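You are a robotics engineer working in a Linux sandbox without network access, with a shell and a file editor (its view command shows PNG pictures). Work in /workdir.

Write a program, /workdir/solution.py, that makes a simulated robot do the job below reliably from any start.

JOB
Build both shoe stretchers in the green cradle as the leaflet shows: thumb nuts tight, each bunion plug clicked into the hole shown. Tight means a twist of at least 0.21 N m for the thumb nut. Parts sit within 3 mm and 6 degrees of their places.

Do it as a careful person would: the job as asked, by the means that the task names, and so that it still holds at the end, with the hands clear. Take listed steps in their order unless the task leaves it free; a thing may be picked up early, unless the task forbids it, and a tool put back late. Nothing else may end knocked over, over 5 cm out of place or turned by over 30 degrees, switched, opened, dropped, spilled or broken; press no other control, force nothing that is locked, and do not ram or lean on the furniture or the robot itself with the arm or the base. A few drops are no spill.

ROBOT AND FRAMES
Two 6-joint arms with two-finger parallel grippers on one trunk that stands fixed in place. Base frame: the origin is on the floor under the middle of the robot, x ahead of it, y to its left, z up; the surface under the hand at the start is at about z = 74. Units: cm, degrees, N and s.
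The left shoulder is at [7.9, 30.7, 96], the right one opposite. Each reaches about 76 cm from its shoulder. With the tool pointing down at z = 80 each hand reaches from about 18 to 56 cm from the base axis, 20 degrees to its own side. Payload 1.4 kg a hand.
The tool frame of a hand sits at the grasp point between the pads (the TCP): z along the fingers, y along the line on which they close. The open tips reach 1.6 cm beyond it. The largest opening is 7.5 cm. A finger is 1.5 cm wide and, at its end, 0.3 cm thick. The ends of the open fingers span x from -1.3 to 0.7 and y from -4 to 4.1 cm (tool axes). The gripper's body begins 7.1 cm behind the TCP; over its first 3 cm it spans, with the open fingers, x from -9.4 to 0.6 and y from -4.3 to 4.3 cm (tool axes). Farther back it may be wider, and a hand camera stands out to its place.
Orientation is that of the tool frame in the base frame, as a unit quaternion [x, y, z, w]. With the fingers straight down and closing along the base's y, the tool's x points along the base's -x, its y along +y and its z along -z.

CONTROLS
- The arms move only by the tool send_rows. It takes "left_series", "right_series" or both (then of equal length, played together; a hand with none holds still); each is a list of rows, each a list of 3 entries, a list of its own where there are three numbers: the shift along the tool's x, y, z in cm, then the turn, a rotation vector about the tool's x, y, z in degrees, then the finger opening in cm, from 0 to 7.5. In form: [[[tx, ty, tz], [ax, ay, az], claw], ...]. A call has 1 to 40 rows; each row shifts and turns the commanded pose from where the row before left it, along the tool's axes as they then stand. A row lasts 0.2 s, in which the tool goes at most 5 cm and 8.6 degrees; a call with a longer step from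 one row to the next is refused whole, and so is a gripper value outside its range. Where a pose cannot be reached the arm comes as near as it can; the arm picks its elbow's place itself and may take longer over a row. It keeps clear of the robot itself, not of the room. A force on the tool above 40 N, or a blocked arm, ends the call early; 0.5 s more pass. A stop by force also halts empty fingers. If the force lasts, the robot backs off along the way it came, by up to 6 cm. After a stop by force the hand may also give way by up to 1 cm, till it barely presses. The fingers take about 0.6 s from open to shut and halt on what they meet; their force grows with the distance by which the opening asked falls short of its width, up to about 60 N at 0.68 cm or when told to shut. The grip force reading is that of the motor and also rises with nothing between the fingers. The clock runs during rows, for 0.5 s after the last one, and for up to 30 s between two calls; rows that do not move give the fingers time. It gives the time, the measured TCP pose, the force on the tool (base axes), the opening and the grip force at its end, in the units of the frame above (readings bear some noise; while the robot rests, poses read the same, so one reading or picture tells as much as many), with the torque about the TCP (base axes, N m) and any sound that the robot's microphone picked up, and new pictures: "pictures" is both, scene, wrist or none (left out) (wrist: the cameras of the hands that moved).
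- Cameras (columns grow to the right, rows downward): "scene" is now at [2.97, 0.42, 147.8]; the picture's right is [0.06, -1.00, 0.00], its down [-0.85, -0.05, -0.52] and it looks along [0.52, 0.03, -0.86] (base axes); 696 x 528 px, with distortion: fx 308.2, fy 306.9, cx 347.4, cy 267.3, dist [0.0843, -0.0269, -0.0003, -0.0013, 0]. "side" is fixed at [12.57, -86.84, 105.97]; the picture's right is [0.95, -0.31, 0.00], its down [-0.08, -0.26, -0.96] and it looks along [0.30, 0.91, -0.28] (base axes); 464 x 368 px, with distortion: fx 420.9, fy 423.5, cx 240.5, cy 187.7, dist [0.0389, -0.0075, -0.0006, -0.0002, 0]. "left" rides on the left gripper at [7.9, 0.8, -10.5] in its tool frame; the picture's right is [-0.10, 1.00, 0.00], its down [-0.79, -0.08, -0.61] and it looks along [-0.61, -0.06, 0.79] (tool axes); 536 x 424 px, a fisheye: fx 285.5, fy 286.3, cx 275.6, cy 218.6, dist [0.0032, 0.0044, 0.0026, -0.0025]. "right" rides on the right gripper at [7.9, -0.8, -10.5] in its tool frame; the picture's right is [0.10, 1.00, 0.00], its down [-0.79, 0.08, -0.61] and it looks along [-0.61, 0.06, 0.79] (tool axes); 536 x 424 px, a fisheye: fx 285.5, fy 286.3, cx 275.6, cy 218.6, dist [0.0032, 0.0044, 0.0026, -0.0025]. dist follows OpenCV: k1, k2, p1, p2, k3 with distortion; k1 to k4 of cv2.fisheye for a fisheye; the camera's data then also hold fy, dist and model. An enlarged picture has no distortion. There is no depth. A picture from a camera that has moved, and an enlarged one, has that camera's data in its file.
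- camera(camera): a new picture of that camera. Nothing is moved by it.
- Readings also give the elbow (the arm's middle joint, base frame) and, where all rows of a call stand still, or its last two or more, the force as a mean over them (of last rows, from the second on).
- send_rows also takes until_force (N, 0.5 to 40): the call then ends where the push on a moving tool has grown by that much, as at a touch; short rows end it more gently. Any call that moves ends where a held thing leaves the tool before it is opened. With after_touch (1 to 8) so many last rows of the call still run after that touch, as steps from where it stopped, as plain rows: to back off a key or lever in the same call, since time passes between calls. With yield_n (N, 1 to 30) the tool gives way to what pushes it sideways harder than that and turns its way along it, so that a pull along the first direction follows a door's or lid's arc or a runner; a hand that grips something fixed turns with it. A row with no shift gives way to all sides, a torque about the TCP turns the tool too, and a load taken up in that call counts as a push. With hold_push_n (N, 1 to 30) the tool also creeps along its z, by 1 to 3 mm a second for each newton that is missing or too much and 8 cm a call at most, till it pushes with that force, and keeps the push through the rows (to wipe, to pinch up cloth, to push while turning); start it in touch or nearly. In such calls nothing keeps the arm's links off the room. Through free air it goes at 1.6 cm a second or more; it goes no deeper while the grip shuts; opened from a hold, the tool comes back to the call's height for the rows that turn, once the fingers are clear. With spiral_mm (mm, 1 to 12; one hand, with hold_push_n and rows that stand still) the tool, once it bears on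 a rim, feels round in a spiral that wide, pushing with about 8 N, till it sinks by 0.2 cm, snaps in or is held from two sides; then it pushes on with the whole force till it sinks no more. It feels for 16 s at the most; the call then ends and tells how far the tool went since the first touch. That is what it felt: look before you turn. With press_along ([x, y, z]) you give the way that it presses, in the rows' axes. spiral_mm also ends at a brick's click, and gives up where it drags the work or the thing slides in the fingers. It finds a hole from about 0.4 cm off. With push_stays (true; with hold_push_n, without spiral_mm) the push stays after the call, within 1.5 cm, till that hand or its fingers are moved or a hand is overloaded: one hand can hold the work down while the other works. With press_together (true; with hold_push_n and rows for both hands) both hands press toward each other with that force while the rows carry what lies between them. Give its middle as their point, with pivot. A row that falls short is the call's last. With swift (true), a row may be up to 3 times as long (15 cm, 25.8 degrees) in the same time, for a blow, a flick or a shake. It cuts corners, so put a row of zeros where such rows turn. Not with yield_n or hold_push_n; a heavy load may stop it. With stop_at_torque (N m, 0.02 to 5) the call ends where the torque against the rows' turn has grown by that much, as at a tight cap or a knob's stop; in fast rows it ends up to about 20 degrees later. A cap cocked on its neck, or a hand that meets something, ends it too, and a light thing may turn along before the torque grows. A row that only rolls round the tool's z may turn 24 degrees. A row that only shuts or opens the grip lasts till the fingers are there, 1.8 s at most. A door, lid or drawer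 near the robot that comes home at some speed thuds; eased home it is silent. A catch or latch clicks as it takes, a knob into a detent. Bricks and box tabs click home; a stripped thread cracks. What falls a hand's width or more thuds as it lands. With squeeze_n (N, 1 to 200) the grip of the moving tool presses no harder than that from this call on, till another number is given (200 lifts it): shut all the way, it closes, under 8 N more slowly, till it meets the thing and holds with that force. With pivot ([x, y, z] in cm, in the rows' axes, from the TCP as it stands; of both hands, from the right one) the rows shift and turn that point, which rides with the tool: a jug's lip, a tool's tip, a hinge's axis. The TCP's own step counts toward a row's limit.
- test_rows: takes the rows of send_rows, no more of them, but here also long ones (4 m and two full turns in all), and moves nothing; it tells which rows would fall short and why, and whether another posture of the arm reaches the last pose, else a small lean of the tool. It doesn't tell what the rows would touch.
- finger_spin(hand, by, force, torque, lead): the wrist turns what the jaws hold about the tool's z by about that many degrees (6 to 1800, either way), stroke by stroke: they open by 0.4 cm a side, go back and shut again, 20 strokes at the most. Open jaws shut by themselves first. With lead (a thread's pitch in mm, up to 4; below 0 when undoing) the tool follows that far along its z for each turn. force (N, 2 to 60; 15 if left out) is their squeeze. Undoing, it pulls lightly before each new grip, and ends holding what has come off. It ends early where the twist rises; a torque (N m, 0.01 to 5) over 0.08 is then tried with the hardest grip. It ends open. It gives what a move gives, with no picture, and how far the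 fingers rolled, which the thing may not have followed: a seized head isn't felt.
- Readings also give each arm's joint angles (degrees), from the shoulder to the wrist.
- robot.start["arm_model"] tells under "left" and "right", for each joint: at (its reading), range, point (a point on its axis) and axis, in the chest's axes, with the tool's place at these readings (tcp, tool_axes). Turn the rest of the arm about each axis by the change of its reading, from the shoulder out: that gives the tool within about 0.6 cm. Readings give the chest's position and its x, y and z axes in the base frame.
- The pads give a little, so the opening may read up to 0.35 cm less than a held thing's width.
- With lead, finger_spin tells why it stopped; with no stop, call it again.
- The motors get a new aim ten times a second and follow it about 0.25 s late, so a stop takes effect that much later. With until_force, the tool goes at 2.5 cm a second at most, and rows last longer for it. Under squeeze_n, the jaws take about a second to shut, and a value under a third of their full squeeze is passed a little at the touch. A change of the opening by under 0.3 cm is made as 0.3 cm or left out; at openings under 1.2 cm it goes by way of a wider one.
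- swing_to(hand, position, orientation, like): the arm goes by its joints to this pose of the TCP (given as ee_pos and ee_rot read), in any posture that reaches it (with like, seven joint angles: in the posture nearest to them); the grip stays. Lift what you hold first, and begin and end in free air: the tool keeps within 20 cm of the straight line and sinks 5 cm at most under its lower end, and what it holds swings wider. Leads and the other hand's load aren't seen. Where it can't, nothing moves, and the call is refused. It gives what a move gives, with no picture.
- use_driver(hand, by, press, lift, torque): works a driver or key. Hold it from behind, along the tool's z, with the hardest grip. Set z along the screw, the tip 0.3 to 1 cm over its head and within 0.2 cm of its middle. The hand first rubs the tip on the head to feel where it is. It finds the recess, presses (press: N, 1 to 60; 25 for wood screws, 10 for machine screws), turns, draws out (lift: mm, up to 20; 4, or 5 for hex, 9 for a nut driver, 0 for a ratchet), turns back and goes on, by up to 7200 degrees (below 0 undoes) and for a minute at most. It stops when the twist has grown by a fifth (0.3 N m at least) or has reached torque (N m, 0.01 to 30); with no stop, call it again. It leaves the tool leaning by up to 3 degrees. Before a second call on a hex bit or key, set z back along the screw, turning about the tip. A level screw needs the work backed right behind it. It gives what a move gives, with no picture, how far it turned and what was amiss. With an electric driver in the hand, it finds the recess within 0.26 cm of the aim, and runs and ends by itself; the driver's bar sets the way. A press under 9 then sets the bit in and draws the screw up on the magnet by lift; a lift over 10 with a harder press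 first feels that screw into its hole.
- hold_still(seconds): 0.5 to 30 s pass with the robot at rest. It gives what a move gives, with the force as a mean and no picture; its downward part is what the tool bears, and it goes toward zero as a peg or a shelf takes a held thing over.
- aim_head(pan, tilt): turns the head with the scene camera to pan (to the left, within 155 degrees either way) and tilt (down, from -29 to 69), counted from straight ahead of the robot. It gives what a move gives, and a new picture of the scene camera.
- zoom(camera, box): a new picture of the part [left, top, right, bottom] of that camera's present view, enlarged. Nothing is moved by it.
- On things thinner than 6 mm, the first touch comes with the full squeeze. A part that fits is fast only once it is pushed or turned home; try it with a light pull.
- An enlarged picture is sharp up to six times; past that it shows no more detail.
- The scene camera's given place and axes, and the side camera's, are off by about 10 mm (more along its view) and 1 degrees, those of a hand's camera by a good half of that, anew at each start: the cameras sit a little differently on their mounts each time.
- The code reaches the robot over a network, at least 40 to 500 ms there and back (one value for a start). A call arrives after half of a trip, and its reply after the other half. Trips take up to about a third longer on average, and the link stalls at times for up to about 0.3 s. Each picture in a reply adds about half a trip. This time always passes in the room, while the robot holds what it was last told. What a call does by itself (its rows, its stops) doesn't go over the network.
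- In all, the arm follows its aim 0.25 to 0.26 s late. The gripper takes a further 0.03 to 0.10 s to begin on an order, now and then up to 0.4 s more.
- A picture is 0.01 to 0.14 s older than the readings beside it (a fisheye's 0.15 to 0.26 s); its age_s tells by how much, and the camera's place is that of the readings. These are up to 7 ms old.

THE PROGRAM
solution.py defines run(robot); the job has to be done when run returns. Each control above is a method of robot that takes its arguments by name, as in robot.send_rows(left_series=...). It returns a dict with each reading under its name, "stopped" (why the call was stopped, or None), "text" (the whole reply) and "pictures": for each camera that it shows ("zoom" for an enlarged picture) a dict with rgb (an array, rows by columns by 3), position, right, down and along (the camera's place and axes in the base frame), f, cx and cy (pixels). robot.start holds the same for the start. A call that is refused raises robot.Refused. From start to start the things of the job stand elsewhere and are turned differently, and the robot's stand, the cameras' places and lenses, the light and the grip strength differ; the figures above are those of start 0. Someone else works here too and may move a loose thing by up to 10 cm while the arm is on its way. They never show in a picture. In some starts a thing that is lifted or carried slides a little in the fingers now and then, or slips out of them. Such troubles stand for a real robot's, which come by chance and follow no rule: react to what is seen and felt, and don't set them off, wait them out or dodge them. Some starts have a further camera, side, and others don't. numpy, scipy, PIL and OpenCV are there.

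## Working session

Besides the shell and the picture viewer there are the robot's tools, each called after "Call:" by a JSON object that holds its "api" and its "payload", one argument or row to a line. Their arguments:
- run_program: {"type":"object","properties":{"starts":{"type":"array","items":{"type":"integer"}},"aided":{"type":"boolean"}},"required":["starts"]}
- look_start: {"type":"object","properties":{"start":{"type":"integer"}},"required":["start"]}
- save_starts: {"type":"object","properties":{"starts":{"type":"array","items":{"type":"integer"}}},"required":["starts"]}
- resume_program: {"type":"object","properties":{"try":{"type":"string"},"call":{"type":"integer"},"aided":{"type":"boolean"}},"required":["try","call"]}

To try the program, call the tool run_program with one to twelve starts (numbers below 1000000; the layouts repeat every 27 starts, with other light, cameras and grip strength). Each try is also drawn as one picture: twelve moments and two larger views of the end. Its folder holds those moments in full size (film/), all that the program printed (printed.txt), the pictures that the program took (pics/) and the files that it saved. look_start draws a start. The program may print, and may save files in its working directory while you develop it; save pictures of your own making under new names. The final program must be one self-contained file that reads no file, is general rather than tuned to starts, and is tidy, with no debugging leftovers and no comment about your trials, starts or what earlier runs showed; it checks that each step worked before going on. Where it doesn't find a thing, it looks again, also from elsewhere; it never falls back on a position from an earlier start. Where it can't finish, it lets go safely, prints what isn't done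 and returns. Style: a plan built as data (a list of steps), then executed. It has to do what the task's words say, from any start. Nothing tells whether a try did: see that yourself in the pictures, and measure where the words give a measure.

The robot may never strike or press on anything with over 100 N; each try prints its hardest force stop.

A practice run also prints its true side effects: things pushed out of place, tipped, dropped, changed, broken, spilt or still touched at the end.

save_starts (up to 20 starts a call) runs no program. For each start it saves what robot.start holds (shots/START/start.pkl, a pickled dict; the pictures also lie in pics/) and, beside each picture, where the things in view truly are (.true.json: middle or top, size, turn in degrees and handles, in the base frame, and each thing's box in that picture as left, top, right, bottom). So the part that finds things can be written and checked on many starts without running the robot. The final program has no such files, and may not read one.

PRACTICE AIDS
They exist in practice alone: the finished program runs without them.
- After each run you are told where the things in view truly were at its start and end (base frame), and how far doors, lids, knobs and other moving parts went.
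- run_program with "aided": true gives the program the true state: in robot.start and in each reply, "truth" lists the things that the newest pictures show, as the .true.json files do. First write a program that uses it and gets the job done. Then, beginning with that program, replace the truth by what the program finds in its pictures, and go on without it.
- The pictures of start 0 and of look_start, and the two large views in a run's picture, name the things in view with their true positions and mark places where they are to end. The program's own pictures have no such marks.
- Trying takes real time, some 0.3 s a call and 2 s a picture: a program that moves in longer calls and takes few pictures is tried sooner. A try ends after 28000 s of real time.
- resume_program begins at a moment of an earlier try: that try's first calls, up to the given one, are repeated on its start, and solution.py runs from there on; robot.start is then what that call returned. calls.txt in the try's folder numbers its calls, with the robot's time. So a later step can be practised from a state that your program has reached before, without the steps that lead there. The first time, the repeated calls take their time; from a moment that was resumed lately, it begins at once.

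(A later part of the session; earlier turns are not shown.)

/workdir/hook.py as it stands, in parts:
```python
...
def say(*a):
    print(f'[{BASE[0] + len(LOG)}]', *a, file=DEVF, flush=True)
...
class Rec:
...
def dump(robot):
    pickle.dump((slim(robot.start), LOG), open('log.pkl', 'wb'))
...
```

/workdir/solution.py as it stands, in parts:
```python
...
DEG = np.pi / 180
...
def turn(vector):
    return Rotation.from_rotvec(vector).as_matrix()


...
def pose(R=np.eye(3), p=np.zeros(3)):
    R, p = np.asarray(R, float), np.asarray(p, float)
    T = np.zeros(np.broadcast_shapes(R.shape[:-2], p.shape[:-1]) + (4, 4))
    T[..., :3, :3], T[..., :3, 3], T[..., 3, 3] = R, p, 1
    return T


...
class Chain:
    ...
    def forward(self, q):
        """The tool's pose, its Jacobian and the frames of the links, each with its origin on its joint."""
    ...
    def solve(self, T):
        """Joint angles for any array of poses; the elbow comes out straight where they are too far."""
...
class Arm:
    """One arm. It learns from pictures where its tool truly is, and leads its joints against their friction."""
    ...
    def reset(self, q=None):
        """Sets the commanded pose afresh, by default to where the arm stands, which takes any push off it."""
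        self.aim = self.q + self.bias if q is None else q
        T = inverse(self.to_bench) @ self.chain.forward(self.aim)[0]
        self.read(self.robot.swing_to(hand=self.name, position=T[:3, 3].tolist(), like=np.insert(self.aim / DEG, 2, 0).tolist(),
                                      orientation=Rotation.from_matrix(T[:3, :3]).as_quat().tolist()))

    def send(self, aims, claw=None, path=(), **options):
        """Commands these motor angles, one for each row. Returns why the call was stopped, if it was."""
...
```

```bash
cd /workdir; cat > e7.py <<'E'
def run(robot):
    robot = Rec(robot)
    try:
        a = Arm(robot, 'left'); rng = np.random.default_rng(1)
        for lean, p in ((25, (55, 12, 88)), (45, (62, 10, 86))):
            T = pose(turn(-20 * DEG * Z) @ turn(-lean * DEG * Y) @ np.diag([-1., 1, -1]), p)
            q0 = a.chain.solve(T); a.reset(q0); say('bend', (q0[2] - a.chain.zero[2]) / DEG)
            J = a.chain.forward(q0)[1]; wr = np.array([0, 0, 0, 1, 1, 0]) * DEG; up = np.linalg.solve(J, np.r_[0, 0, 1, 0, 0, 0]); sh = -np.eye(6)[1] * DEG
            W = dict(step15=[1.5 * wr] * 2, step3=[3 * wr] * 2, ramp=[k * wr for k in (2, 2, 1.5, 1, .5)], dither=[k * wr for k in (2, -1.6, 1.2, -.9, .6, -.3)],
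                     lift=[k * up for k in (1, 2, 2, 1)], liftslow=[k * up for k in (1, 2, 2, 1.7, 1.4, 1.1, .8, .6, .4, .2)],
                     shoulder=[k * sh for k in (2, 3.5, 3.5, 3, 2.5, 2, 1.5, 1, .5)], shoulderfast=[k * sh for k in (3.5, 3.5, 1.7)],
                     allj=[k * (sh + np.array([1, 0, -1, 1, 1, 1]) * DEG) for k in (2.5, 2.5, 1.2)])
            for name, w in W.items():
                E = []
                for k in range(9):
                    aim = q0 + rng.normal(0, .15, 6) * DEG * (wr > 0) * (name[:4] != 'shou')
                    a.send([aim + d for d in w] + [aim] * 2); E.append(a.q - aim)
                E = np.array(E[1:]); say(f'{name:12s}', 'mean', E.mean(0) / DEG, 'sd', E.std(0) / DEG, 'tcp', (E @ J[:3].T).std(0))
    except Exception:
        say(traceback.format_exc()); print(traceback.format_exc()[-300:])
    dump(robot)
E
cat p/[0-9]*.py hook.py e7.py > solution.py
```

```text
(no output)
```

Call:
{"api": "run_program", "payload": {
  "starts": [3]
}}

```text
start 3: the program ran to its end; ended at 321 s after 164 calls; force stops 0; side effects: none; picture: runs/018_start3/film.png
truly, at the start (base frame, cm): stretcher spindle middle [40.0, 28.0, 78.1], turned 0.0 degrees; left beech toe half middle [48.1, 43.9, 76.7], turned 0.0 degrees; right beech toe half middle [48.1, 36.2, 76.7], turned 0.0 degrees; beech heel block middle [34.3, 42.0, 76.3], turned 134.0 degrees; stretcher spindle middle [40.0, -9.0, 78.1], turned 0.0 degrees; left cedar toe half middle [48.1, -17.1, 76.7], turned 0.0 degrees; right cedar toe half middle [48.1, -24.8, 76.7], turned 0.0 degrees; cedar heel block middle [32.9, -24.3, 76.3], turned 163.0 degrees; thumb nut middle [33.5, 52.9, 75.8], turned 130.0 degrees; thumb nut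 middle [23.7, -32.1, 75.8], turned -88.0 degrees; small bunion plug middle [50.8, 53.1, 75.7], turned -51.0 degrees; small bunion plug middle [23.1, 40.4, 75.7], turned -104.0 degrees; small bunion plug middle [23.9, -28.3, 75.7], turned 9.0 degrees; small bunion plug middle [53.4, -30.5, 75.7], turned -100.0 degrees; large bunion plug middle [24.2, 34.8, 76.0], turned 27.0 degrees; large bunion plug middle [27.7, -34.2, 76.0], turned 3.0 degrees
truly, at the end (base frame, cm): stretcher spindle middle [40.0, 28.0, 78.1], turned 0.0 degrees; left beech toe half middle [48.1, 43.9, 76.7], turned 0.0 degrees; right beech toe half middle [48.1, 36.2, 76.7], turned 0.0 degrees; beech heel block middle [34.3, 42.0, 76.3], turned 134.0 degrees; stretcher spindle middle [40.0, -9.0, 78.1], turned 0.0 degrees; left cedar toe half middle [48.1, -17.1, 76.7], turned 0.0 degrees; right cedar toe half middle [48.1, -24.8, 76.7], turned 0.0 degrees; cedar heel block middle [32.9, -24.3, 76.3], turned 163.0 degrees; thumb nut middle [33.5, 52.9, 75.8], turned 130.0 degrees; thumb nut middle [23.7, -32.1, 75.8], turned -88.0 degrees; small bunion plug middle [50.8, 53.1, 75.7], turned -51.0 degrees; small bunion plug middle [23.1, 40.4, 75.7], turned -104.0 degrees; small bunion plug middle [23.9, -28.3, 75.7], turned 9.0 degrees; small bunion plug middle [53.4, -30.5, 75.7], turned -100.0 degrees; large bunion plug middle [24.2, 34.8, 76.0], turned 27.0 degrees; large bunion plug middle [27.7, -34.2, 76.0], turned 3.0 degrees
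```

```bash
cd /workdir; cut -c1-160 runs/018_start3/dev.txt
```

```text
[1] bend 50.3674130390132
[10] step15       mean [-0.   -0.57  0.21  0.45  0.36  0.06] sd [0.04 0.02 0.11 0.2  0.13 0.05] tcp [0.1  0.05 0.07]
[19] step3        mean [-0.01 -0.38  0.1   0.52  0.43  0.02] sd [0.05 0.1  0.24 0.19 0.14 0.04] tcp [0.09 0.04 0.08]
[28] ramp         mean [ 0.01 -0.28  0.13  0.31  0.52 -0.02] sd [0.06 0.03 0.1  0.3  0.2  0.03] tcp [0.14 0.05 0.07]
[37] dither       mean [ 0.05 -0.26  0.67 -0.43  0.05  0.03] sd [0.05 0.02 0.21 0.19 0.08 0.02] tcp [0.09 0.05 0.12]
[46] lift         mean [ 0.03 -0.42  0.53 -0.13  0.07  0.03] sd [0.05 0.1  0.44 0.32 0.15 0.03] tcp [0.09 0.05 0.23]
[55] liftslow     mean [ 0.05 -0.51 -0.06  0.3   0.03  0.05] sd [0.03 0.01 0.24 0.2  0.14 0.02] tcp [0.04 0.03 0.11]
[64] shoulder     mean [ 0.05 -0.99  0.62 -0.48  0.02  0.05] sd [0.04 0.18 0.1  0.11 0.02 0.01] tcp [0.06 0.05 0.18]
[73] shoulderfast mean [ 0.04 -0.84  0.37 -0.44 -0.06  0.05] sd [0.06 0.17 0.18 0.16 0.04 0.02] tcp [0.07 0.05 0.12]
[82] allj         mean [ 0.17 -0.44 -0.77  0.07  0.33  0.4 ] sd [0.14 0.14 0.52 0.38 0.18 0.12] tcp [0.09 0.1  0.17]
[83] bend 59.91980291744744
[92] step15       mean [ 0.11 -0.55  0.17  0.31  0.43  0.11] sd [0.04 0.02 0.25 0.23 0.1  0.04] tcp [0.1  0.07 0.16]
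[101] step3        mean [-0.02 -0.52  0.4   0.48  0.34 -0.01] sd [0.07 0.02 0.06 0.16 0.13 0.03] tcp [0.03 0.07 0.03]
[110] ramp         mean [-0.06 -0.32 -0.04  0.52  0.36 -0.02] sd [0.03 0.11 0.23 0.24 0.13 0.01] tcp [0.08 0.04 0.06]
[119] dither       mean [-0.16 -0.14 -0.23  0.15 -0.2  -0.14] sd [0.04 0.02 0.1  0.22 0.09 0.06] tcp [0.09 0.04 0.08]
[128] lift         mean [-0.19 -0.14 -0.9   0.47 -0.14 -0.15] sd [0.02 0.02 0.22 0.14 0.14 0.03] tcp [0.06 0.05 0.11]
[137] liftslow     mean [-0.2  -0.16 -0.65  0.63 -0.05 -0.14] sd [0.04 0.04 0.28 0.22 0.16 0.03] tcp [0.06 0.06 0.12]
[146] shoulder     mean [-0.21 -0.98  0.51 -0.38 -0.1  -0.2 ] sd [0.03 0.18 0.36 0.18 0.09 0.03] tcp [0.13 0.05 0.25]
[155] shoulderfast mean [-0.2  -1.23  0.65 -0.34  0.04 -0.24] sd [0.08 0.31 0.06 0.08 0.06 0.03] tcp [0.08 0.06 0.31]
[164] allj         mean [ 0.01 -1.22  0.03  0.01  0.42  0.03] sd [0.06 0.17 0.34 0.27 0.13 0.07] tcp [0.06 0.05 0.11]
```

```bash
cd /workdir && ls -la . p && wc -l p/*.py hook.py devlib.py && cat p/10_geometry.py p/20_shapes.py
```

```text
.:
total 42816
drwxr-xr-x  9 agent agent     4096 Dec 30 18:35 .
drwxr-xr-x 22 root  root      4096 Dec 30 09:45 ..
-rw-r--r--  1 agent agent     2320 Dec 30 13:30 G.json
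-rw-r--r--  1 agent agent     1094 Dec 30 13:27 T0.pkl
-rw-r--r--  1 agent agent     3162 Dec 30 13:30 Ts.pkl
-rw-r--r--  1 agent agent     1525 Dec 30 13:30 a1.py
-rw-r--r--  1 agent agent   215068 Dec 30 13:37 a2.pkl
-rw-r--r--  1 agent agent     1579 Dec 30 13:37 a2.py
-rw-r--r--  1 agent agent      729 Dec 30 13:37 a3.py
-rw-r--r--  1 agent agent    62991 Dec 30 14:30 aims10.pkl
-rw-r--r--  1 agent agent     1274 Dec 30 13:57 b1.py
-rw-r--r--  1 agent agent     3119 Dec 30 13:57 b2.py
-rw-r--r--  1 agent agent      756 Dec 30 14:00 b3.py
-rw-r--r--  1 agent agent     1809 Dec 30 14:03 b4.py
-rw-r--r--  1 agent agent     2833 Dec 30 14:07 b5.py
-rw-r--r--  1 agent agent     1120 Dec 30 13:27 c1.py
-rw-r--r--  1 agent agent     1084 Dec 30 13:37 dev.py
-rw-r--r--  1 agent agent        0 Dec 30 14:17 dev.txt
-rw-r--r--  1 agent agent     2646 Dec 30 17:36 devlib.py
-rw-r--r--  1 agent agent      834 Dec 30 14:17 e1.py
-rw-r--r--  1 agent agent     4556 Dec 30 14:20 e2.py
-rw-r--r--  1 agent agent     1094 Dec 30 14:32 e3.py
-rw-r--r--  1 agent agent     1723 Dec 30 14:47 e4.py
-rw-r--r--  1 agent agent     1475 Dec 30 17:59 e5.py
-rw-r--r--  1 agent agent      307 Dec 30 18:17 e6.py
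-rw-r--r--  1 agent agent     1557 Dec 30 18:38 e7.py
-rw-r--r--  1 agent agent      259 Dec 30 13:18 ex.py
-rw-r--r--  1 agent agent      842 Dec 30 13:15 exp1.py
-rw-r--r--  1 agent agent     2834 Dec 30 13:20 exp2.py
-rw-r--r--  1 agent agent     2030 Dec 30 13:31 exp3.py
-rw-r--r--  1 agent agent     2176 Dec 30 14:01 exp4.py
-rw-r--r--  1 agent agent     1558 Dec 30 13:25 g1.py
-rw-r--r--  1 agent agent     2206 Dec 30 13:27 g2.py
-rw-r--r--  1 agent agent     2261 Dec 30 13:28 g3.py
-rw-r--r--  1 agent agent     2248 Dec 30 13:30 g4.py
-rw-r--r--  1 agent agent     3949 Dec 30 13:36 g5.py
-rw-r--r--  1 agent agent     4562 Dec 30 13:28 geo.py
-rw-r--r--  1 agent agent     7513 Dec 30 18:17 hook.py
-rw-r--r--  1 agent agent      584 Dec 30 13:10 lst.py
-rw-r--r--  1 agent agent      696 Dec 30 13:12 mont.py
-rw-r--r--  1 agent agent    11968 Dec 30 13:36 mounts.pkl
drwxr-xr-x  2 agent agent     4096 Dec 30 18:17 p
drwxr-xr-x  2 agent agent     4096 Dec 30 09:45 pics
-rw-r--r--  1 agent agent     1453 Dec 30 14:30 rj.py
drwxr-xr-x 25 agent agent     4096 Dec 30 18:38 runs
drwxr-xr-x 19 agent agent     4096 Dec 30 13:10 shots
-rw-r--r--  1 agent agent    93596 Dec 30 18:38 solution.py
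drwxr-xr-x  2 agent agent     4096 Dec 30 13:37 src
drwxr-xr-x  3 agent agent     4096 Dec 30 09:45 start0
-rw-r--r--  1 agent agent      371 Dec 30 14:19 t1.py
-rw-r--r--  1 agent agent      961 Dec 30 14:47 t2.py
-rw-r--r--  1 agent agent      694 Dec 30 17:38 t3.py
-rw-r--r--  1 agent agent     3143 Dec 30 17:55 t4.py
-rw-r--r--  1 agent agent     1507 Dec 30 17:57 t5.py
-rw-r--r--  1 agent agent      274 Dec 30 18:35 t6.py
-rw-r--r--  1 agent agent     1135 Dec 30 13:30 things.pkl
drwxr-xr-x  2 agent agent     4096 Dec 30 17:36 viz
-rw-r--r--  1 agent agent 43228216 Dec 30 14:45 zooms.pkl

p:
total 108
drwxr-xr-x 2 agent agent  4096 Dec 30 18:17 .
drwxr-xr-x 9 agent agent  4096 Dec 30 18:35 ..
-rw-r--r-- 1 agent agent  2443 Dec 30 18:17 10_geometry.py
-rw-r--r-- 1 agent agent  9325 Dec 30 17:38 20_shapes.py
-rw-r--r-- 1 agent agent 11598 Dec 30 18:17 30_vision.py
-rw-r--r-- 1 agent agent 16444 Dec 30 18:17 40_arm.py
-rw-r--r-- 1 agent agent  6002 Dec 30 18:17 50_kinds.py
-rw-r--r-- 1 agent agent 16071 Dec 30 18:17 60_scene.py
-rw-r--r-- 1 agent agent  8305 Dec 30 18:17 70_plan.py
-rw-r--r-- 1 agent agent  7424 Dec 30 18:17 80_job.py
-rw-r--r-- 1 agent agent  6914 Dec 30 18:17 90_build.py
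   87 p/10_geometry.py
  179 p/20_shapes.py
  219 p/30_vision.py
  303 p/40_arm.py
  100 p/50_kinds.py
  289 p/60_scene.py
  149 p/70_plan.py
  146 p/80_job.py
  161 p/90_build.py
  130 hook.py
   42 devlib.py
 1805 total
"""Builds the two shoe stretchers of the leaflet in the green cradle.

All poses are 4x4 matrices in the bench frame: its origin lies on the board under the middle of the
cradle, x points away from the robot and z up. Lengths are in cm. A twist is a small shift and
rotation vector, in bench axes, about the origin of the thing that it moves.
"""
from collections import Counter, namedtuple

import cv2
import numpy as np
from scipy.spatial import ConvexHull
from scipy.spatial.transform import Rotation

DEG = np.pi / 180
X, Y, Z = np.eye(3)
RANDOM = np.random.default_rng(0)


class Trouble(Exception):
    """A move or a check did not work out."""


# ---------------------------------------------------------------------------------- geometry

def unit(v):
    return v / (np.linalg.norm(v, axis=-1, keepdims=True) + 1e-12)


def turn(vector):
    return Rotation.from_rotvec(vector).as_matrix()


def rotvec(R):
    return Rotation.from_matrix(R).as_rotvec()


def pose(R=np.eye(3), p=np.zeros(3)):
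    R, p = np.asarray(R, float), np.asarray(p, float)
    T = np.zeros(np.broadcast_shapes(R.shape[:-2], p.shape[:-1]) + (4, 4))
    T[..., :3, :3], T[..., :3, 3], T[..., 3, 3] = R, p, 1
    return T


def shift(x, y, z):
    return pose(p=[x, y, z])


def inverse(T):
    R = np.swapaxes(T[..., :3, :3], -1, -2)
    return pose(R, -(R @ T[..., :3, 3:])[..., 0])


def apply(T, points):
    return np.asarray(points, float) @ T[:3, :3].T + T[:3, 3]


def nudge(T, twist):
    return pose(turn(twist[3:]) @ T[:3, :3], T[:3, 3] + twist[:3])


def between(A, B):
    """The twist that takes pose A to pose B."""
    return np.r_[B[:3, 3] - A[:3, 3], rotvec(B[:3, :3] @ A[:3, :3].T)]


def carry(source, point):
    """The matrix that turns a twist about the point source into the same motion about another point."""
    A = np.eye(6)
    A[:3, 3:] = np.cross(point - source, np.eye(3))
    return A


def upright(direction):
    """The least rotation that makes this direction point straight up."""
    axis = np.cross(direction, Z)
    angle = np.arctan2(np.linalg.norm(axis), direction[2])
    return turn(angle * (unit(axis) if np.linalg.norm(axis) > 1e-6 else X))


def spins(step):
    return turn(np.arange(0, 360, step)[:, None] * DEG * Z)


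def doubt(across, up, lean, yaw):
    """The covariance of a pose, from its spreads in cm and degrees."""
    return np.diag(np.r_[across, across, up, lean * DEG, lean * DEG, yaw * DEG] ** 2)


# ---------------------------------------------------------------------------------- shapes

DECK, TABLE, LANE = 1.36, -0.87, 6.2
TOE_HOLES = [(-5.04, 3.6), (-2.44, 3.1), (0.16, 2.68), (1.86, 2.68), (3.56, 2.68)]
HOLE_LINE = 0.48


class Shape:
    """The edges of a thing, to lay over pictures, and its convex pieces, which hide and obstruct."""

    def __init__(self, step=0.06):
        self.corners, self.edges, self.pieces, self.step = np.zeros((0, 3)), [], [], step

    def loft(self, rings, material, splits=()):
        G = np.array(rings, float)
        count, n, first = len(G), G.shape[1], len(self.corners)
        self.corners = np.vstack([self.corners, G.reshape(-1, 3)])
        H = np.roll(G, -1, 1)
        normals, middles = unit(np.cross(H[1:] - G[:-1], G[1:] - H[:-1])), (G[1:] + G[:-1]) / 2
        normals *= np.sign((normals * (middles - middles.mean(1, keepdims=True))).sum())
        caps = [unit(np.cross(G[i], H[i]).sum(0)) for i in (0, -1)]
        caps = [np.tile(c * np.sign(c @ (G[i].mean(0) - G.mean((0, 1)))), (1, n, 1)) for c, i in zip(caps, (0, -1))]
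        faces = np.concatenate([caps[0], normals, caps[1]])
        for i in range(count):
            for j in range(n):
                a = first + i * n
                self.edges.append((a + j, a + (j + 1) % n, faces[i, j], faces[i + 1, j], material, False))
                if i < count - 1:
                    self.edges.append((a + j, a + n + j, normals[i, j - 1], normals[i, j], material, False))
        cuts = [0, *splits, count - 1]
        self.pieces += [G[a:b + 1].reshape(-1, 3) for a, b in zip(cuts, cuts[1:])]
        return self

    def box(self, x0, x1, y0, y1, z0, z1, material):
        return self.loft([[(x0, y0, z), (x1, y0, z), (x1, y1, z), (x0, y1, z)] for z in (z0, z1)], material)

    def turned(self, at, profile, material, axis=2, n=20):
        angles = np.arange(n) * 2 * np.pi / n
        circle = np.c_[np.cos(angles), np.sin(angles), np.zeros(n)] * 2 / (1 + np.cos(np.pi / n))
        return self.loft([at + np.roll(r * circle + h * Z, (axis + 1) % 3, 1) for r, h in profile], material)

    def patch(self, rim, facing):
        """A dark flat patch on the surface."""
        rim, first = np.array(rim, float), len(self.corners)
        self.corners = np.vstack([self.corners, rim])
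        for j in range(len(rim)):
            k = (j + 1) % len(rim)
            self.edges.append((first + j, first + k, facing, unit(rim[j] + rim[k] - 2 * rim.mean(0)), 'hole', True))
        return self

    def hole(self, at, radius, slope=0., up=1.):
        angles = np.arange(16) * np.pi / 8
        rim = at + 1.01 * radius * np.c_[np.cos(angles), np.sin(angles), slope * np.cos(angles)]
        return self.patch(rim, up * unit(np.array([-slope, 0, 1.])))

    def done(self):
        a, b, face1, face2, material, flat = map(np.array, zip(*self.edges))
        along = self.corners[b] - self.corners[a]
        counts = np.maximum(1, np.round(np.linalg.norm(along, axis=1) / self.step)).astype(int)
        counts[(face1 * face2).sum(1) > 0.99999] = 0
        e = np.repeat(np.arange(len(a)), counts)
        self.tangents = along[e] / counts[e, None]
        order = np.arange(len(e)) - np.repeat(np.cumsum(counts) - counts, counts) + 0.5
        self.points = self.corners[a[e]] + self.tangents * order[:, None]
        self.face1, self.face2, self.material, self.flat = face1[e], face2[e], material[e], flat[e]
        self.sharp = (self.face1 * self.face2).sum(1) < 0.5
        self.outward = np.where(self.flat[:, None], self.face2, self.face1 + self.face2)
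        self.middle = (self.corners.min(0) + self.corners.max(0)) / 2
        self.radius = np.linalg.norm(self.corners - self.middle, axis=1).max()
        self.solids = []
        for piece in self.pieces:
            planes = ConvexHull(piece).equations
            planes = planes[np.unique(np.round(planes, 3), axis=0, return_index=True)[1]]
            centre = (piece.max(0) + piece.min(0)) / 2
            self.solids.append((planes, centre, np.linalg.norm(piece - centre, axis=1).max()))
        return self

    def hides(self, eye, points, grow):
        """Which points have this shape between them and the eye, all in the shape's own frame."""
        hidden, rays = np.zeros(len(points), bool), points - eye
        squares = (rays * rays).sum(1)
        for planes, centre, radius in self.solids:
            nearest = eye + np.clip(rays @ (centre - eye) / squares, 0, 1)[:, None] * rays
            i = np.flatnonzero((((nearest - centre) ** 2).sum(1) < (radius + grow + 0.05) ** 2) & ~hidden)
            if len(i):
                rate = rays[i] @ planes[:, :3].T
                rate[np.abs(rate) < 1e-9] = 1e-9
                t = (grow - planes[:, :3] @ eye - planes[:, 3]) / rate
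                hidden[i] = np.where(rate < 0, t, 0).max(1).clip(0) < np.where(rate > 0, t, 1).min(1).clip(None, 1)
        return hidden

    def distance(self, points):
        """A lower bound on the distance of each point from the shape, below zero inside it."""
        return np.min([(points @ planes[:, :3].T + planes[:, 3]).max(-1) for planes, _, _ in self.solids], 0)


def bench_shape():
    s = Shape(0.1).box(-15.4, 15.4, -11.93, 11.93, 0, DECK - 0.02, 'green')
    s.box(-17.86, 17.84, -43.85, 43.85, TABLE + 0.05, 0, 'board')
    for side in (1, -1):
        y, foot = side * LANE, DECK - 0.02
        for k in (1, -1):
            s.box(5.03, 11., *sorted([y + k * 2.9, y + k * 3.32]), foot, DECK + 0.48, 'rail')
            s.box(-10.81, -6.09, *sorted([y + k * 1.91, y + k * 2.27]), foot, DECK + 0.55, 'rail')
            s.box(*sorted([-8.45 + k * 2., -8.45 + k * 2.36]), y - 1.91, y + 1.91, foot, DECK + 0.55, 'rail')
        s.box(-11.45, 11.45, side * 40.46 - 1.4, side * 40.46 + 1.4, 0, 1.31, 'rack')
        for x in (-9, -3, 3, 9):
            s.hole([x, side * 40.46, 1.31], 0.33)
    return s.done()


def leaflet_shape():
    """The sheet lies in its own xy plane, with x running up from its foot."""
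    s = Shape(0.2).box(0, 30.1, -20.6, 20.6, -0.2, 0, 'rail')
    for rim in ([(8.13, -7.07), (8.13, -12.43), (1.13, -12.45), (1.13, -7.05)],
                [(24.97, 16.19), (24.01, 11.73), (18.95, 13.7), (20.11, 18.41)],
                [(9., 11.7), (7.4, 6.2), (1.4, 8.8), (3., 14.4)]):
        s.patch([(x, y, 0) for x, y in rim], Z)
    return s.done()


def spindle_shape():
    s = Shape().box(3.06, 11.95, -2.77, 2.77, 0, 0.52, 'metal').box(2.65, 4.7, -0.62, 0.62, 0, 2.28, 'metal')
    s.box(-10.27, -6.63, -1.75, 1.75, 0, 2.1, 'metal')
    pins = [(x, k * 2.12, 0.5, top) for x, top in ((6.2, 3.81), (10.5, 3.39)) for k in (1, -1)]
    for x, y, foot, top in pins + [(-9.4, 0, 2.1, 6.35), (-7.3, 0, 2.1, 3.93)]:
        s.turned([x, y, 0], [(0.29, foot), (0.29, top - 0.15), (0.2, top)], 'pin')
    s.turned(1.36 * Z, [(0.33, -13.), (0.33, 2.65)], 'rod', axis=0)
    return s.turned(1.36 * Z, [(0.78, -14.98), (1.24, -14.7), (1.24, -13.31), (0.78, -13.02)], 'black', axis=0).done()


def toe_shape(side, wood):
    rings = []
    for x, y, z in [(-6.65, 1.36, 3.6), (-3.65, 1.56, 3.6), (-1.43, 1.77, 2.68), (1.5, 1.77, 2.68),
                    (3.5, 1.6, 2.68), (5., 1.08, 2.68), (6., 0.36, 2.25), (6.65, -0.91, 1.83)]:
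        r = 0.5 if x > 6.5 else 0.88
        bend = [(x, y - r + r * np.cos(a), z - r + r * np.sin(a)) for a in np.linspace(0, np.pi / 2, 5)]
        rings.append([(x, -1.8, 0), (x, y, 0), *bend, (x, -1.8, z)])
    s = Shape().loft(np.array(rings) * [1, side, 1], wood, splits=[2])
    for i, (x, z) in enumerate(TOE_HOLES):
        s.hole([x, -HOLE_LINE * side, z], 0.32, slope=-0.414 * (i == 1))
    return s.done()


def heel_shape(wood):
    rings, r = [], 0.52
    for d, z in [(0, 0)] + [(r - r * np.cos(a), 2.8 - r + r * np.sin(a)) for a in np.linspace(0, np.pi / 2, 4)]:
        back = [(-0.49 - (2.6 - d) * np.cos(a), (2.69 - d) * np.sin(a), z) for a in np.linspace(-90, 90, 17) * DEG]
        rings.append([(3.21, d - 2.7, z), *back, (3.21, 2.7 - d, z)])
    return Shape().loft(rings, wood).hole([0, 0, 2.8], 0.34).hole([2.1, 0, 2.8], 0.34).done()


def nut_shape():
    s = Shape().turned([0, 0, 0], [(1.39, -0.36), (1.39, 0.74), (1.27, 0.9)], 'brass', n=32)
    s.turned([0, 0, 0], [(0.77, -0.9), (0.77, -0.36)], 'brass')
    return s.hole([0, 0, 0.9], 0.32).hole([0, 0, -0.9], 0.32, up=-1.).done()


def plug_shape(r, material):
    """The origin lies under the head, where the stem begins."""
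    s = Shape(0.04).turned([0, 0, 0], [(r, 0), (r, 0.84), (0.72 * r, 1.26), (0.2 * r, 1.4)], material, n=28)
    return s.turned([0, 0, 0], [(0.17, -0.8), (0.26, -0.65), (0.26, 0)], material, n=14).done()


FINGER_RINGS = [(1.6, -0.22, 0.6, 0.03, 0.23), (1.5, -0.34, 0.7, 0, 0.29), (-1.05, -2.5, 0.7, 0, 0.73),
                (-3.6, -5.3, 0.7, 0.2, 1.78), (-4.8, -8.9, 0.7, 0.3, 2.28), (-5.8, -8.9, 0.7, 0.4, 2.45)]


def finger_shape(side):
    """In the tool's axes, with the pad at y = 0."""
    rings = [[(x0, y0, z), (x1, y0, z), (x1, y1, z), (x0, y1, z)] for z, x0, x1, y0, y1 in FINGER_RINGS]
    return Shape().loft(np.array(rings) * [1, side, 1], 'finger', splits=[2, 3]).done()


BENCH, LEAFLET = bench_shape(), leaflet_shape()
FINGERS = {side: finger_shape(side) for side in (1, -1)}
PALM = Shape(0.5).box(-9.4, 0.8, -5.2, 5.2, -10., -5.8, 'finger').done()
```

```bash
cd /workdir && cat p/30_vision.py
```

```text
# ---------------------------------------------------------------------------------- vision

# How an outline of each material shows: weights on the step, from outside to inside, of
# log(R/G), log(G/B) and log brightness, and on the size of the brightness step whatever its sign.
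CONTRAST = {
    'green': (-4, 0, 0, 0), 'board': (0, 5, 0, 0), 'metal': (2.5, -5, 0, 1), 'pin': (2, -4, 0, 1.5),
    'rod': (2, -3, 0, 0), 'cedar': (4, 0, 0, 0.5), 'beech': (2, 2, 0, 2.5), 'rack': (4, 0, -1, 0.5),
    'blue': (-1.2, -1.2, 0, 0), 'black': (0, -1, -1.3, 0), 'brass': (1, 2.5, 0, 0.3), 'hole': (0, 0, -2, 0),
    'rail': (0, 0, 0, 2.5), 'crease': (0, 0, 0, 2.5), 'finger': (0, 0, -1.3, 0),
}
PIXEL_NOISE = 2.
Outline = namedtuple('Outline', 'points pixels normals materials')


def tones(rgb):
    f = np.log(rgb + 8)
    return np.stack([f[..., 0] - f[..., 1], f[..., 1] - f[..., 2], f.mean(-1)], -1)


def sample(image, pixels):
    pixels = pixels.astype(np.float32)
    return cv2.remap(image, pixels[..., 0], pixels[..., 1], cv2.INTER_LINEAR, borderMode=cv2.BORDER_REPLICATE)


class Body:
    """A shape at a pose that is known within a covariance."""

    def __init__(self, shape, T, cov=None, grow=-0.02):
        self.shape, self.T, self.cov, self.grow = shape, T, cov, grow
        self.match, self.shown = 0., 0


class View:
    """A picture, the pose of its camera and the parts of the hand that are in it."""

    def __init__(self, picture, to_bench=np.eye(4), scale=1.):
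        u, _, v = np.linalg.svd(np.array([picture['right'], picture['down'], picture['along']], float).T)
        self.T = to_bench @ pose(u @ v, picture['position'])
        self.focal = np.array([picture['f'], picture.get('fy', picture['f'])]) * scale
        self.centre = (np.array([picture['cx'], picture['cy']]) + 0.5) * scale - 0.5
        self.model, self.dist = picture.get('model'), picture.get('dist')
        rgb = cv2.resize(np.asarray(picture['rgb'], np.float32), None, fx=scale, fy=scale, interpolation=cv2.INTER_AREA)
        self.rgb = cv2.GaussianBlur(rgb, (0, 0), 0.6)
        self.hand = []

    def project(self, points):
        P = (points - self.T[:3, 3]) @ self.T[:3, :3]
        x, y, z, k = P[..., 0], P[..., 1], P[..., 2], self.dist
        if self.model == 'fisheye':
            r = np.hypot(x, y) + 1e-9
            t = np.arctan2(r, z)
            s = t * t
            scale = t * (1 + s * (k[0] + s * (k[1] + s * (k[2] + s * k[3])))) / r
            return np.stack([x * scale, y * scale], -1) * self.focal + self.centre
        x, y = x / np.maximum(z, 0.1), y / np.maximum(z, 0.1)
        if self.model == 'radial':
            s = np.minimum(x * x + y * y, 2.2)
            g = 1 + s * (k[0] + s * (k[1] + s * k[4]))
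            x, y = (x * g + 2 * k[2] * x * y + k[3] * (s + 2 * x * x), y * g + k[2] * (s + 2 * y * y) + 2 * k[3] * x * y)
        return np.stack([x, y], -1) * self.focal + self.centre

    def inside(self, pixels):
        ok = ((pixels > 3) & (pixels < np.array(self.rgb.shape[1::-1]) - 4)).all(-1)
        return ok & (np.linalg.norm(pixels - self.centre, axis=-1) < 285) if self.model == 'fisheye' else ok

    def box(self, points):
        """The least part of the picture that holds these points and has the picture's proportions."""
        pixels, size = self.project(points), np.array(self.rgb.shape[1::-1], float)
        low, high = np.clip(pixels.min(0), 0, size), np.clip(pixels.max(0), 0, size)
        half = size * np.clip(((high - low) / size).max(), 0.2, 0.7) / 2
        middle = np.clip((low + high) / 2, half, size - half)
        return [int(v) for v in np.r_[middle - half, middle + half]]

    def clear(self, points, bodies):
        """Which points are hidden neither by the bodies nor by the hand."""
        ok = np.ones(len(points), bool)
        for body in [*self.hand, *bodies]:
            N = inverse(body.T)
            ok[ok] = ~body.shape.hides(apply(N, self.T[:3, 3]), apply(N, points[ok]), body.grow)
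        return ok

    def outline(self, body):
        """The edge points of a body that face the camera, a few pixels apart."""
        s, R = body.shape, body.T[:3, :3]
        rays = apply(inverse(body.T), self.T[:3, 3]) - s.points
        front1, front2 = np.einsum('ij,ij->i', rays, s.face1) > 0, np.einsum('ij,ij->i', rays, s.face2) > 0
        rim = (front1 != front2) | s.flat
        i = np.flatnonzero(np.where(s.flat, front1, rim | (front1 & front2 & s.sharp)))
        points = apply(body.T, s.points[i])
        pixels = self.project(points)
        along = self.project(points + s.tangents[i] @ R.T) - pixels
        ok = self.inside(pixels)
        run = np.cumsum(ok * np.minimum((1 + s.flat[i]) * np.linalg.norm(along, axis=1) / 3, 1))
        ok &= np.diff(np.floor(run), prepend=0) > 0
        i, points, pixels, along = i[ok], points[ok], pixels[ok], along[ok]
        normals = unit(np.c_[-along[:, 1], along[:, 0]])
        normals[((self.project(points + 0.01 * s.outward[i] @ R.T) - pixels) * normals).sum(1) < 0] *= -1
        return Outline(points, pixels, normals, np.where(rim[i], s.material[i], 'crease'))

    def edges(self, line, reach):
        """Along each normal of an outline: the offsets of the likeliest edges and how well they suit."""
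        steps = np.arange(-reach - 3, reach + 4)
        rays = line.pixels[:, None] + steps[:, None] * line.normals[:, None]
        aside = (line.normals[:, ::-1] * [-1, 1])[:, None]
        profile = sum(sample(self.rgb, rays + k * aside) for k in (-1, 0, 1)) / 3
        slope = np.linalg.norm(profile[:, 2:] - profile[:, :-2], axis=2)
        before, here, after = slope[:, 1:-3], slope[:, 2:-2], slope[:, 3:-1]
        F = tones(profile)
        step = (F[:, :-6] + F[:, 1:-5] - F[:, 5:-1] - F[:, 6:]) / 2
        weights = np.array([CONTRAST[m] for m in line.materials])
        suit = (step * weights[:, None, :3]).sum(2) + np.abs(step[..., 2]) * weights[:, 3:]
        suit = np.where((here > before) & (here >= after), np.clip(suit - 0.1, 0, 1) * here / (here + 8), 0)
        offsets = steps[3:-3] + 0.5 * (after - before) / np.maximum(2 * here - before - after, 1e-6)
        best = np.argsort(-suit, 1)[:, :4]
        return np.take_along_axis(offsets, best, 1), np.take_along_axis(suit, best, 1)

    def gradient(self, line):
        """How far each point moves along its normal, in pixels, for a shift along each bench axis."""
        return np.stack([((self.project(line.points + 1e-3 * e) - line.pixels) * line.normals).sum(1) * 1e3
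                         for e in (X, Y, Z)], 1)


def search(J, offsets, suit, reach):
    """The parameters, each of unit spread, that lay the most outline points on edges."""
    pick = RANDOM.permutation(len(J))[:250]
    J, offsets, suit = J[pick], offsets[pick], suit[pick]
    grid, n = np.arange(-reach - 1, reach + 1.1, 0.5), J.shape[1]
    mean, best, spread = np.zeros(n), np.zeros(n), np.eye(n)
    for width in np.geomspace(max(reach / 6, 1.2), 1, 6):
        table = (suit[:, None] * np.exp(-0.5 * ((grid[:, None] - offsets[:, None]) / width) ** 2)).max(2)
        table[:, [0, -1]] = 0
        tries = np.vstack([best, mean + RANDOM.standard_normal((600, n)) @ spread.T])
        at = np.clip(np.round((tries @ J.T + reach + 1) * 2), 0, len(grid) - 1).astype(int)
        score = table[np.arange(len(J)), at].sum(1) * 60 / max(len(J), 60) - 0.25 * (tries ** 2).sum(1)
        top = tries[np.argsort(-score)[:25]]
        best, mean = top[0], (top.mean(0) + top[0]) / 2
        spread = np.linalg.cholesky(1.5 * np.cov(top.T) + 1e-3 * np.eye(n))
    return best


def root(cov):
    values, vectors = np.linalg.eigh(cov)
    return vectors * np.sqrt(np.maximum(values, 0))


def align(views, bodies, others=(), eye=None, held=None):
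    """Moves the bodies, within their covariances, till their outlines lie on the edges in the views.

    The others only hide things. The eye is a body that carries the camera, the hand and the held
    body along; it is moved as well. Sets each body's cov, match (0 to 1) and shown (points in view).
    """
    movers = [b for b in (*bodies, eye) if b is not None and b.cov is not None]
    blocks = {b: slice(6 * i, 6 * i + 6) for i, b in enumerate(movers)}
    priors = {b: (b.T, root(b.cov)) for b in movers}
    riders = [(r, inverse(eye.T) @ r.T) for v in views for r in (v, *v.hand, held) if r] if eye else []
    z = np.zeros(6 * len(movers))

    def place():
        for b, (T, spread) in priors.items():
            b.T = nudge(T, spread @ z[blocks[b]])
        for rider, T in riders:
            rider.T = nudge(eye.T @ T, priors[held][1] @ z[blocks[held]]) if rider is held else eye.T @ T

    def measure(chosen, span):
        rows = []
        for view in views:
            lines = [view.outline(b) for b in chosen]
            ok = view.clear(np.vstack([line.points for line in lines]), [*bodies, *others])
            for b, line, keep in zip(chosen, lines, np.split(ok, np.cumsum([len(line.points) for line in lines]))):
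                if keep.sum() >= 4:
                    line = Outline(*[column[keep] for column in line])
                    g, J = view.gradient(line), np.zeros((keep.sum(), len(z)))
                    for mover, sign in ((b, 1), (None if b is held else eye, -1)):
                        if mover in blocks:
                            lever = np.cross(line.points - mover.T[:3, 3], g)
                            J[:, blocks[mover]] = sign * np.c_[g, lever] @ priors[mover][1]
                    rows.append((b, view, line, J))
        if not rows:
            return None
        J = np.vstack([row[3] for row in rows])
        reach = 4 if span is None else int(np.clip(3 * np.percentile(np.linalg.norm(J[:, span], axis=1), 80) + 2, 4, 50))
        offsets, suit = map(np.vstack, zip(*[view.edges(line, reach) for _, view, line, _ in rows]))
        return J, offsets, suit, reach, np.concatenate([[bodies.index(row[0])] * len(row[3]) for row in rows])

    vague = [b for b in bodies if b.cov is not None and b.cov[0, 0] + b.cov[1, 1] > 0.12 ** 2]
    for mover in [eye] * (eye is not None) + vague:
        chosen = [b for b in bodies if b is not held and b not in vague] if mover is eye else [mover]
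        for scale in (1., 0.3):
            seen = measure(chosen, blocks[mover]) if chosen else None
            if seen is None or seen[3] <= 4:
                break
            J, offsets, suit, reach, _ = seen
            z[blocks[mover]] += scale * search(scale * J[:, blocks[mover]], offsets, suit, reach)
            place()
            if reach < 12:
                break
    info, weight, owner = np.eye(len(z)), np.zeros(0), np.zeros(0)
    for widths in ((2.5, 2, 1.5, 1.2), (1.2, 1, 1, 1)):
        seen = measure(bodies, None)
        if seen is None:
            break
        J, offsets, suit, _, owner = seen
        dz = np.zeros(len(z))
        for width in widths:
            votes = suit * np.exp(-0.5 * ((offsets - (J @ dz)[:, None]) / width) ** 2)
            total = votes.sum(1)
            aim, weight = (votes * offsets).sum(1) / (total + 1e-12), total / (total + 0.15)
            info = J.T @ (J * weight[:, None]) / PIXEL_NOISE ** 2 + np.eye(len(z))
            dz = np.linalg.solve(info, J.T @ (weight * aim) / PIXEL_NOISE ** 2 - z)
        z += dz
        place()
    posterior = np.linalg.inv(info)
    for b, (_, spread) in priors.items():
        b.cov = spread @ posterior[blocks[b], blocks[b]] @ spread.T
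    for i, b in enumerate(bodies):
        b.shown = int((owner == i).sum())
        b.match = weight[owner == i].mean() if b.shown else 0.
```

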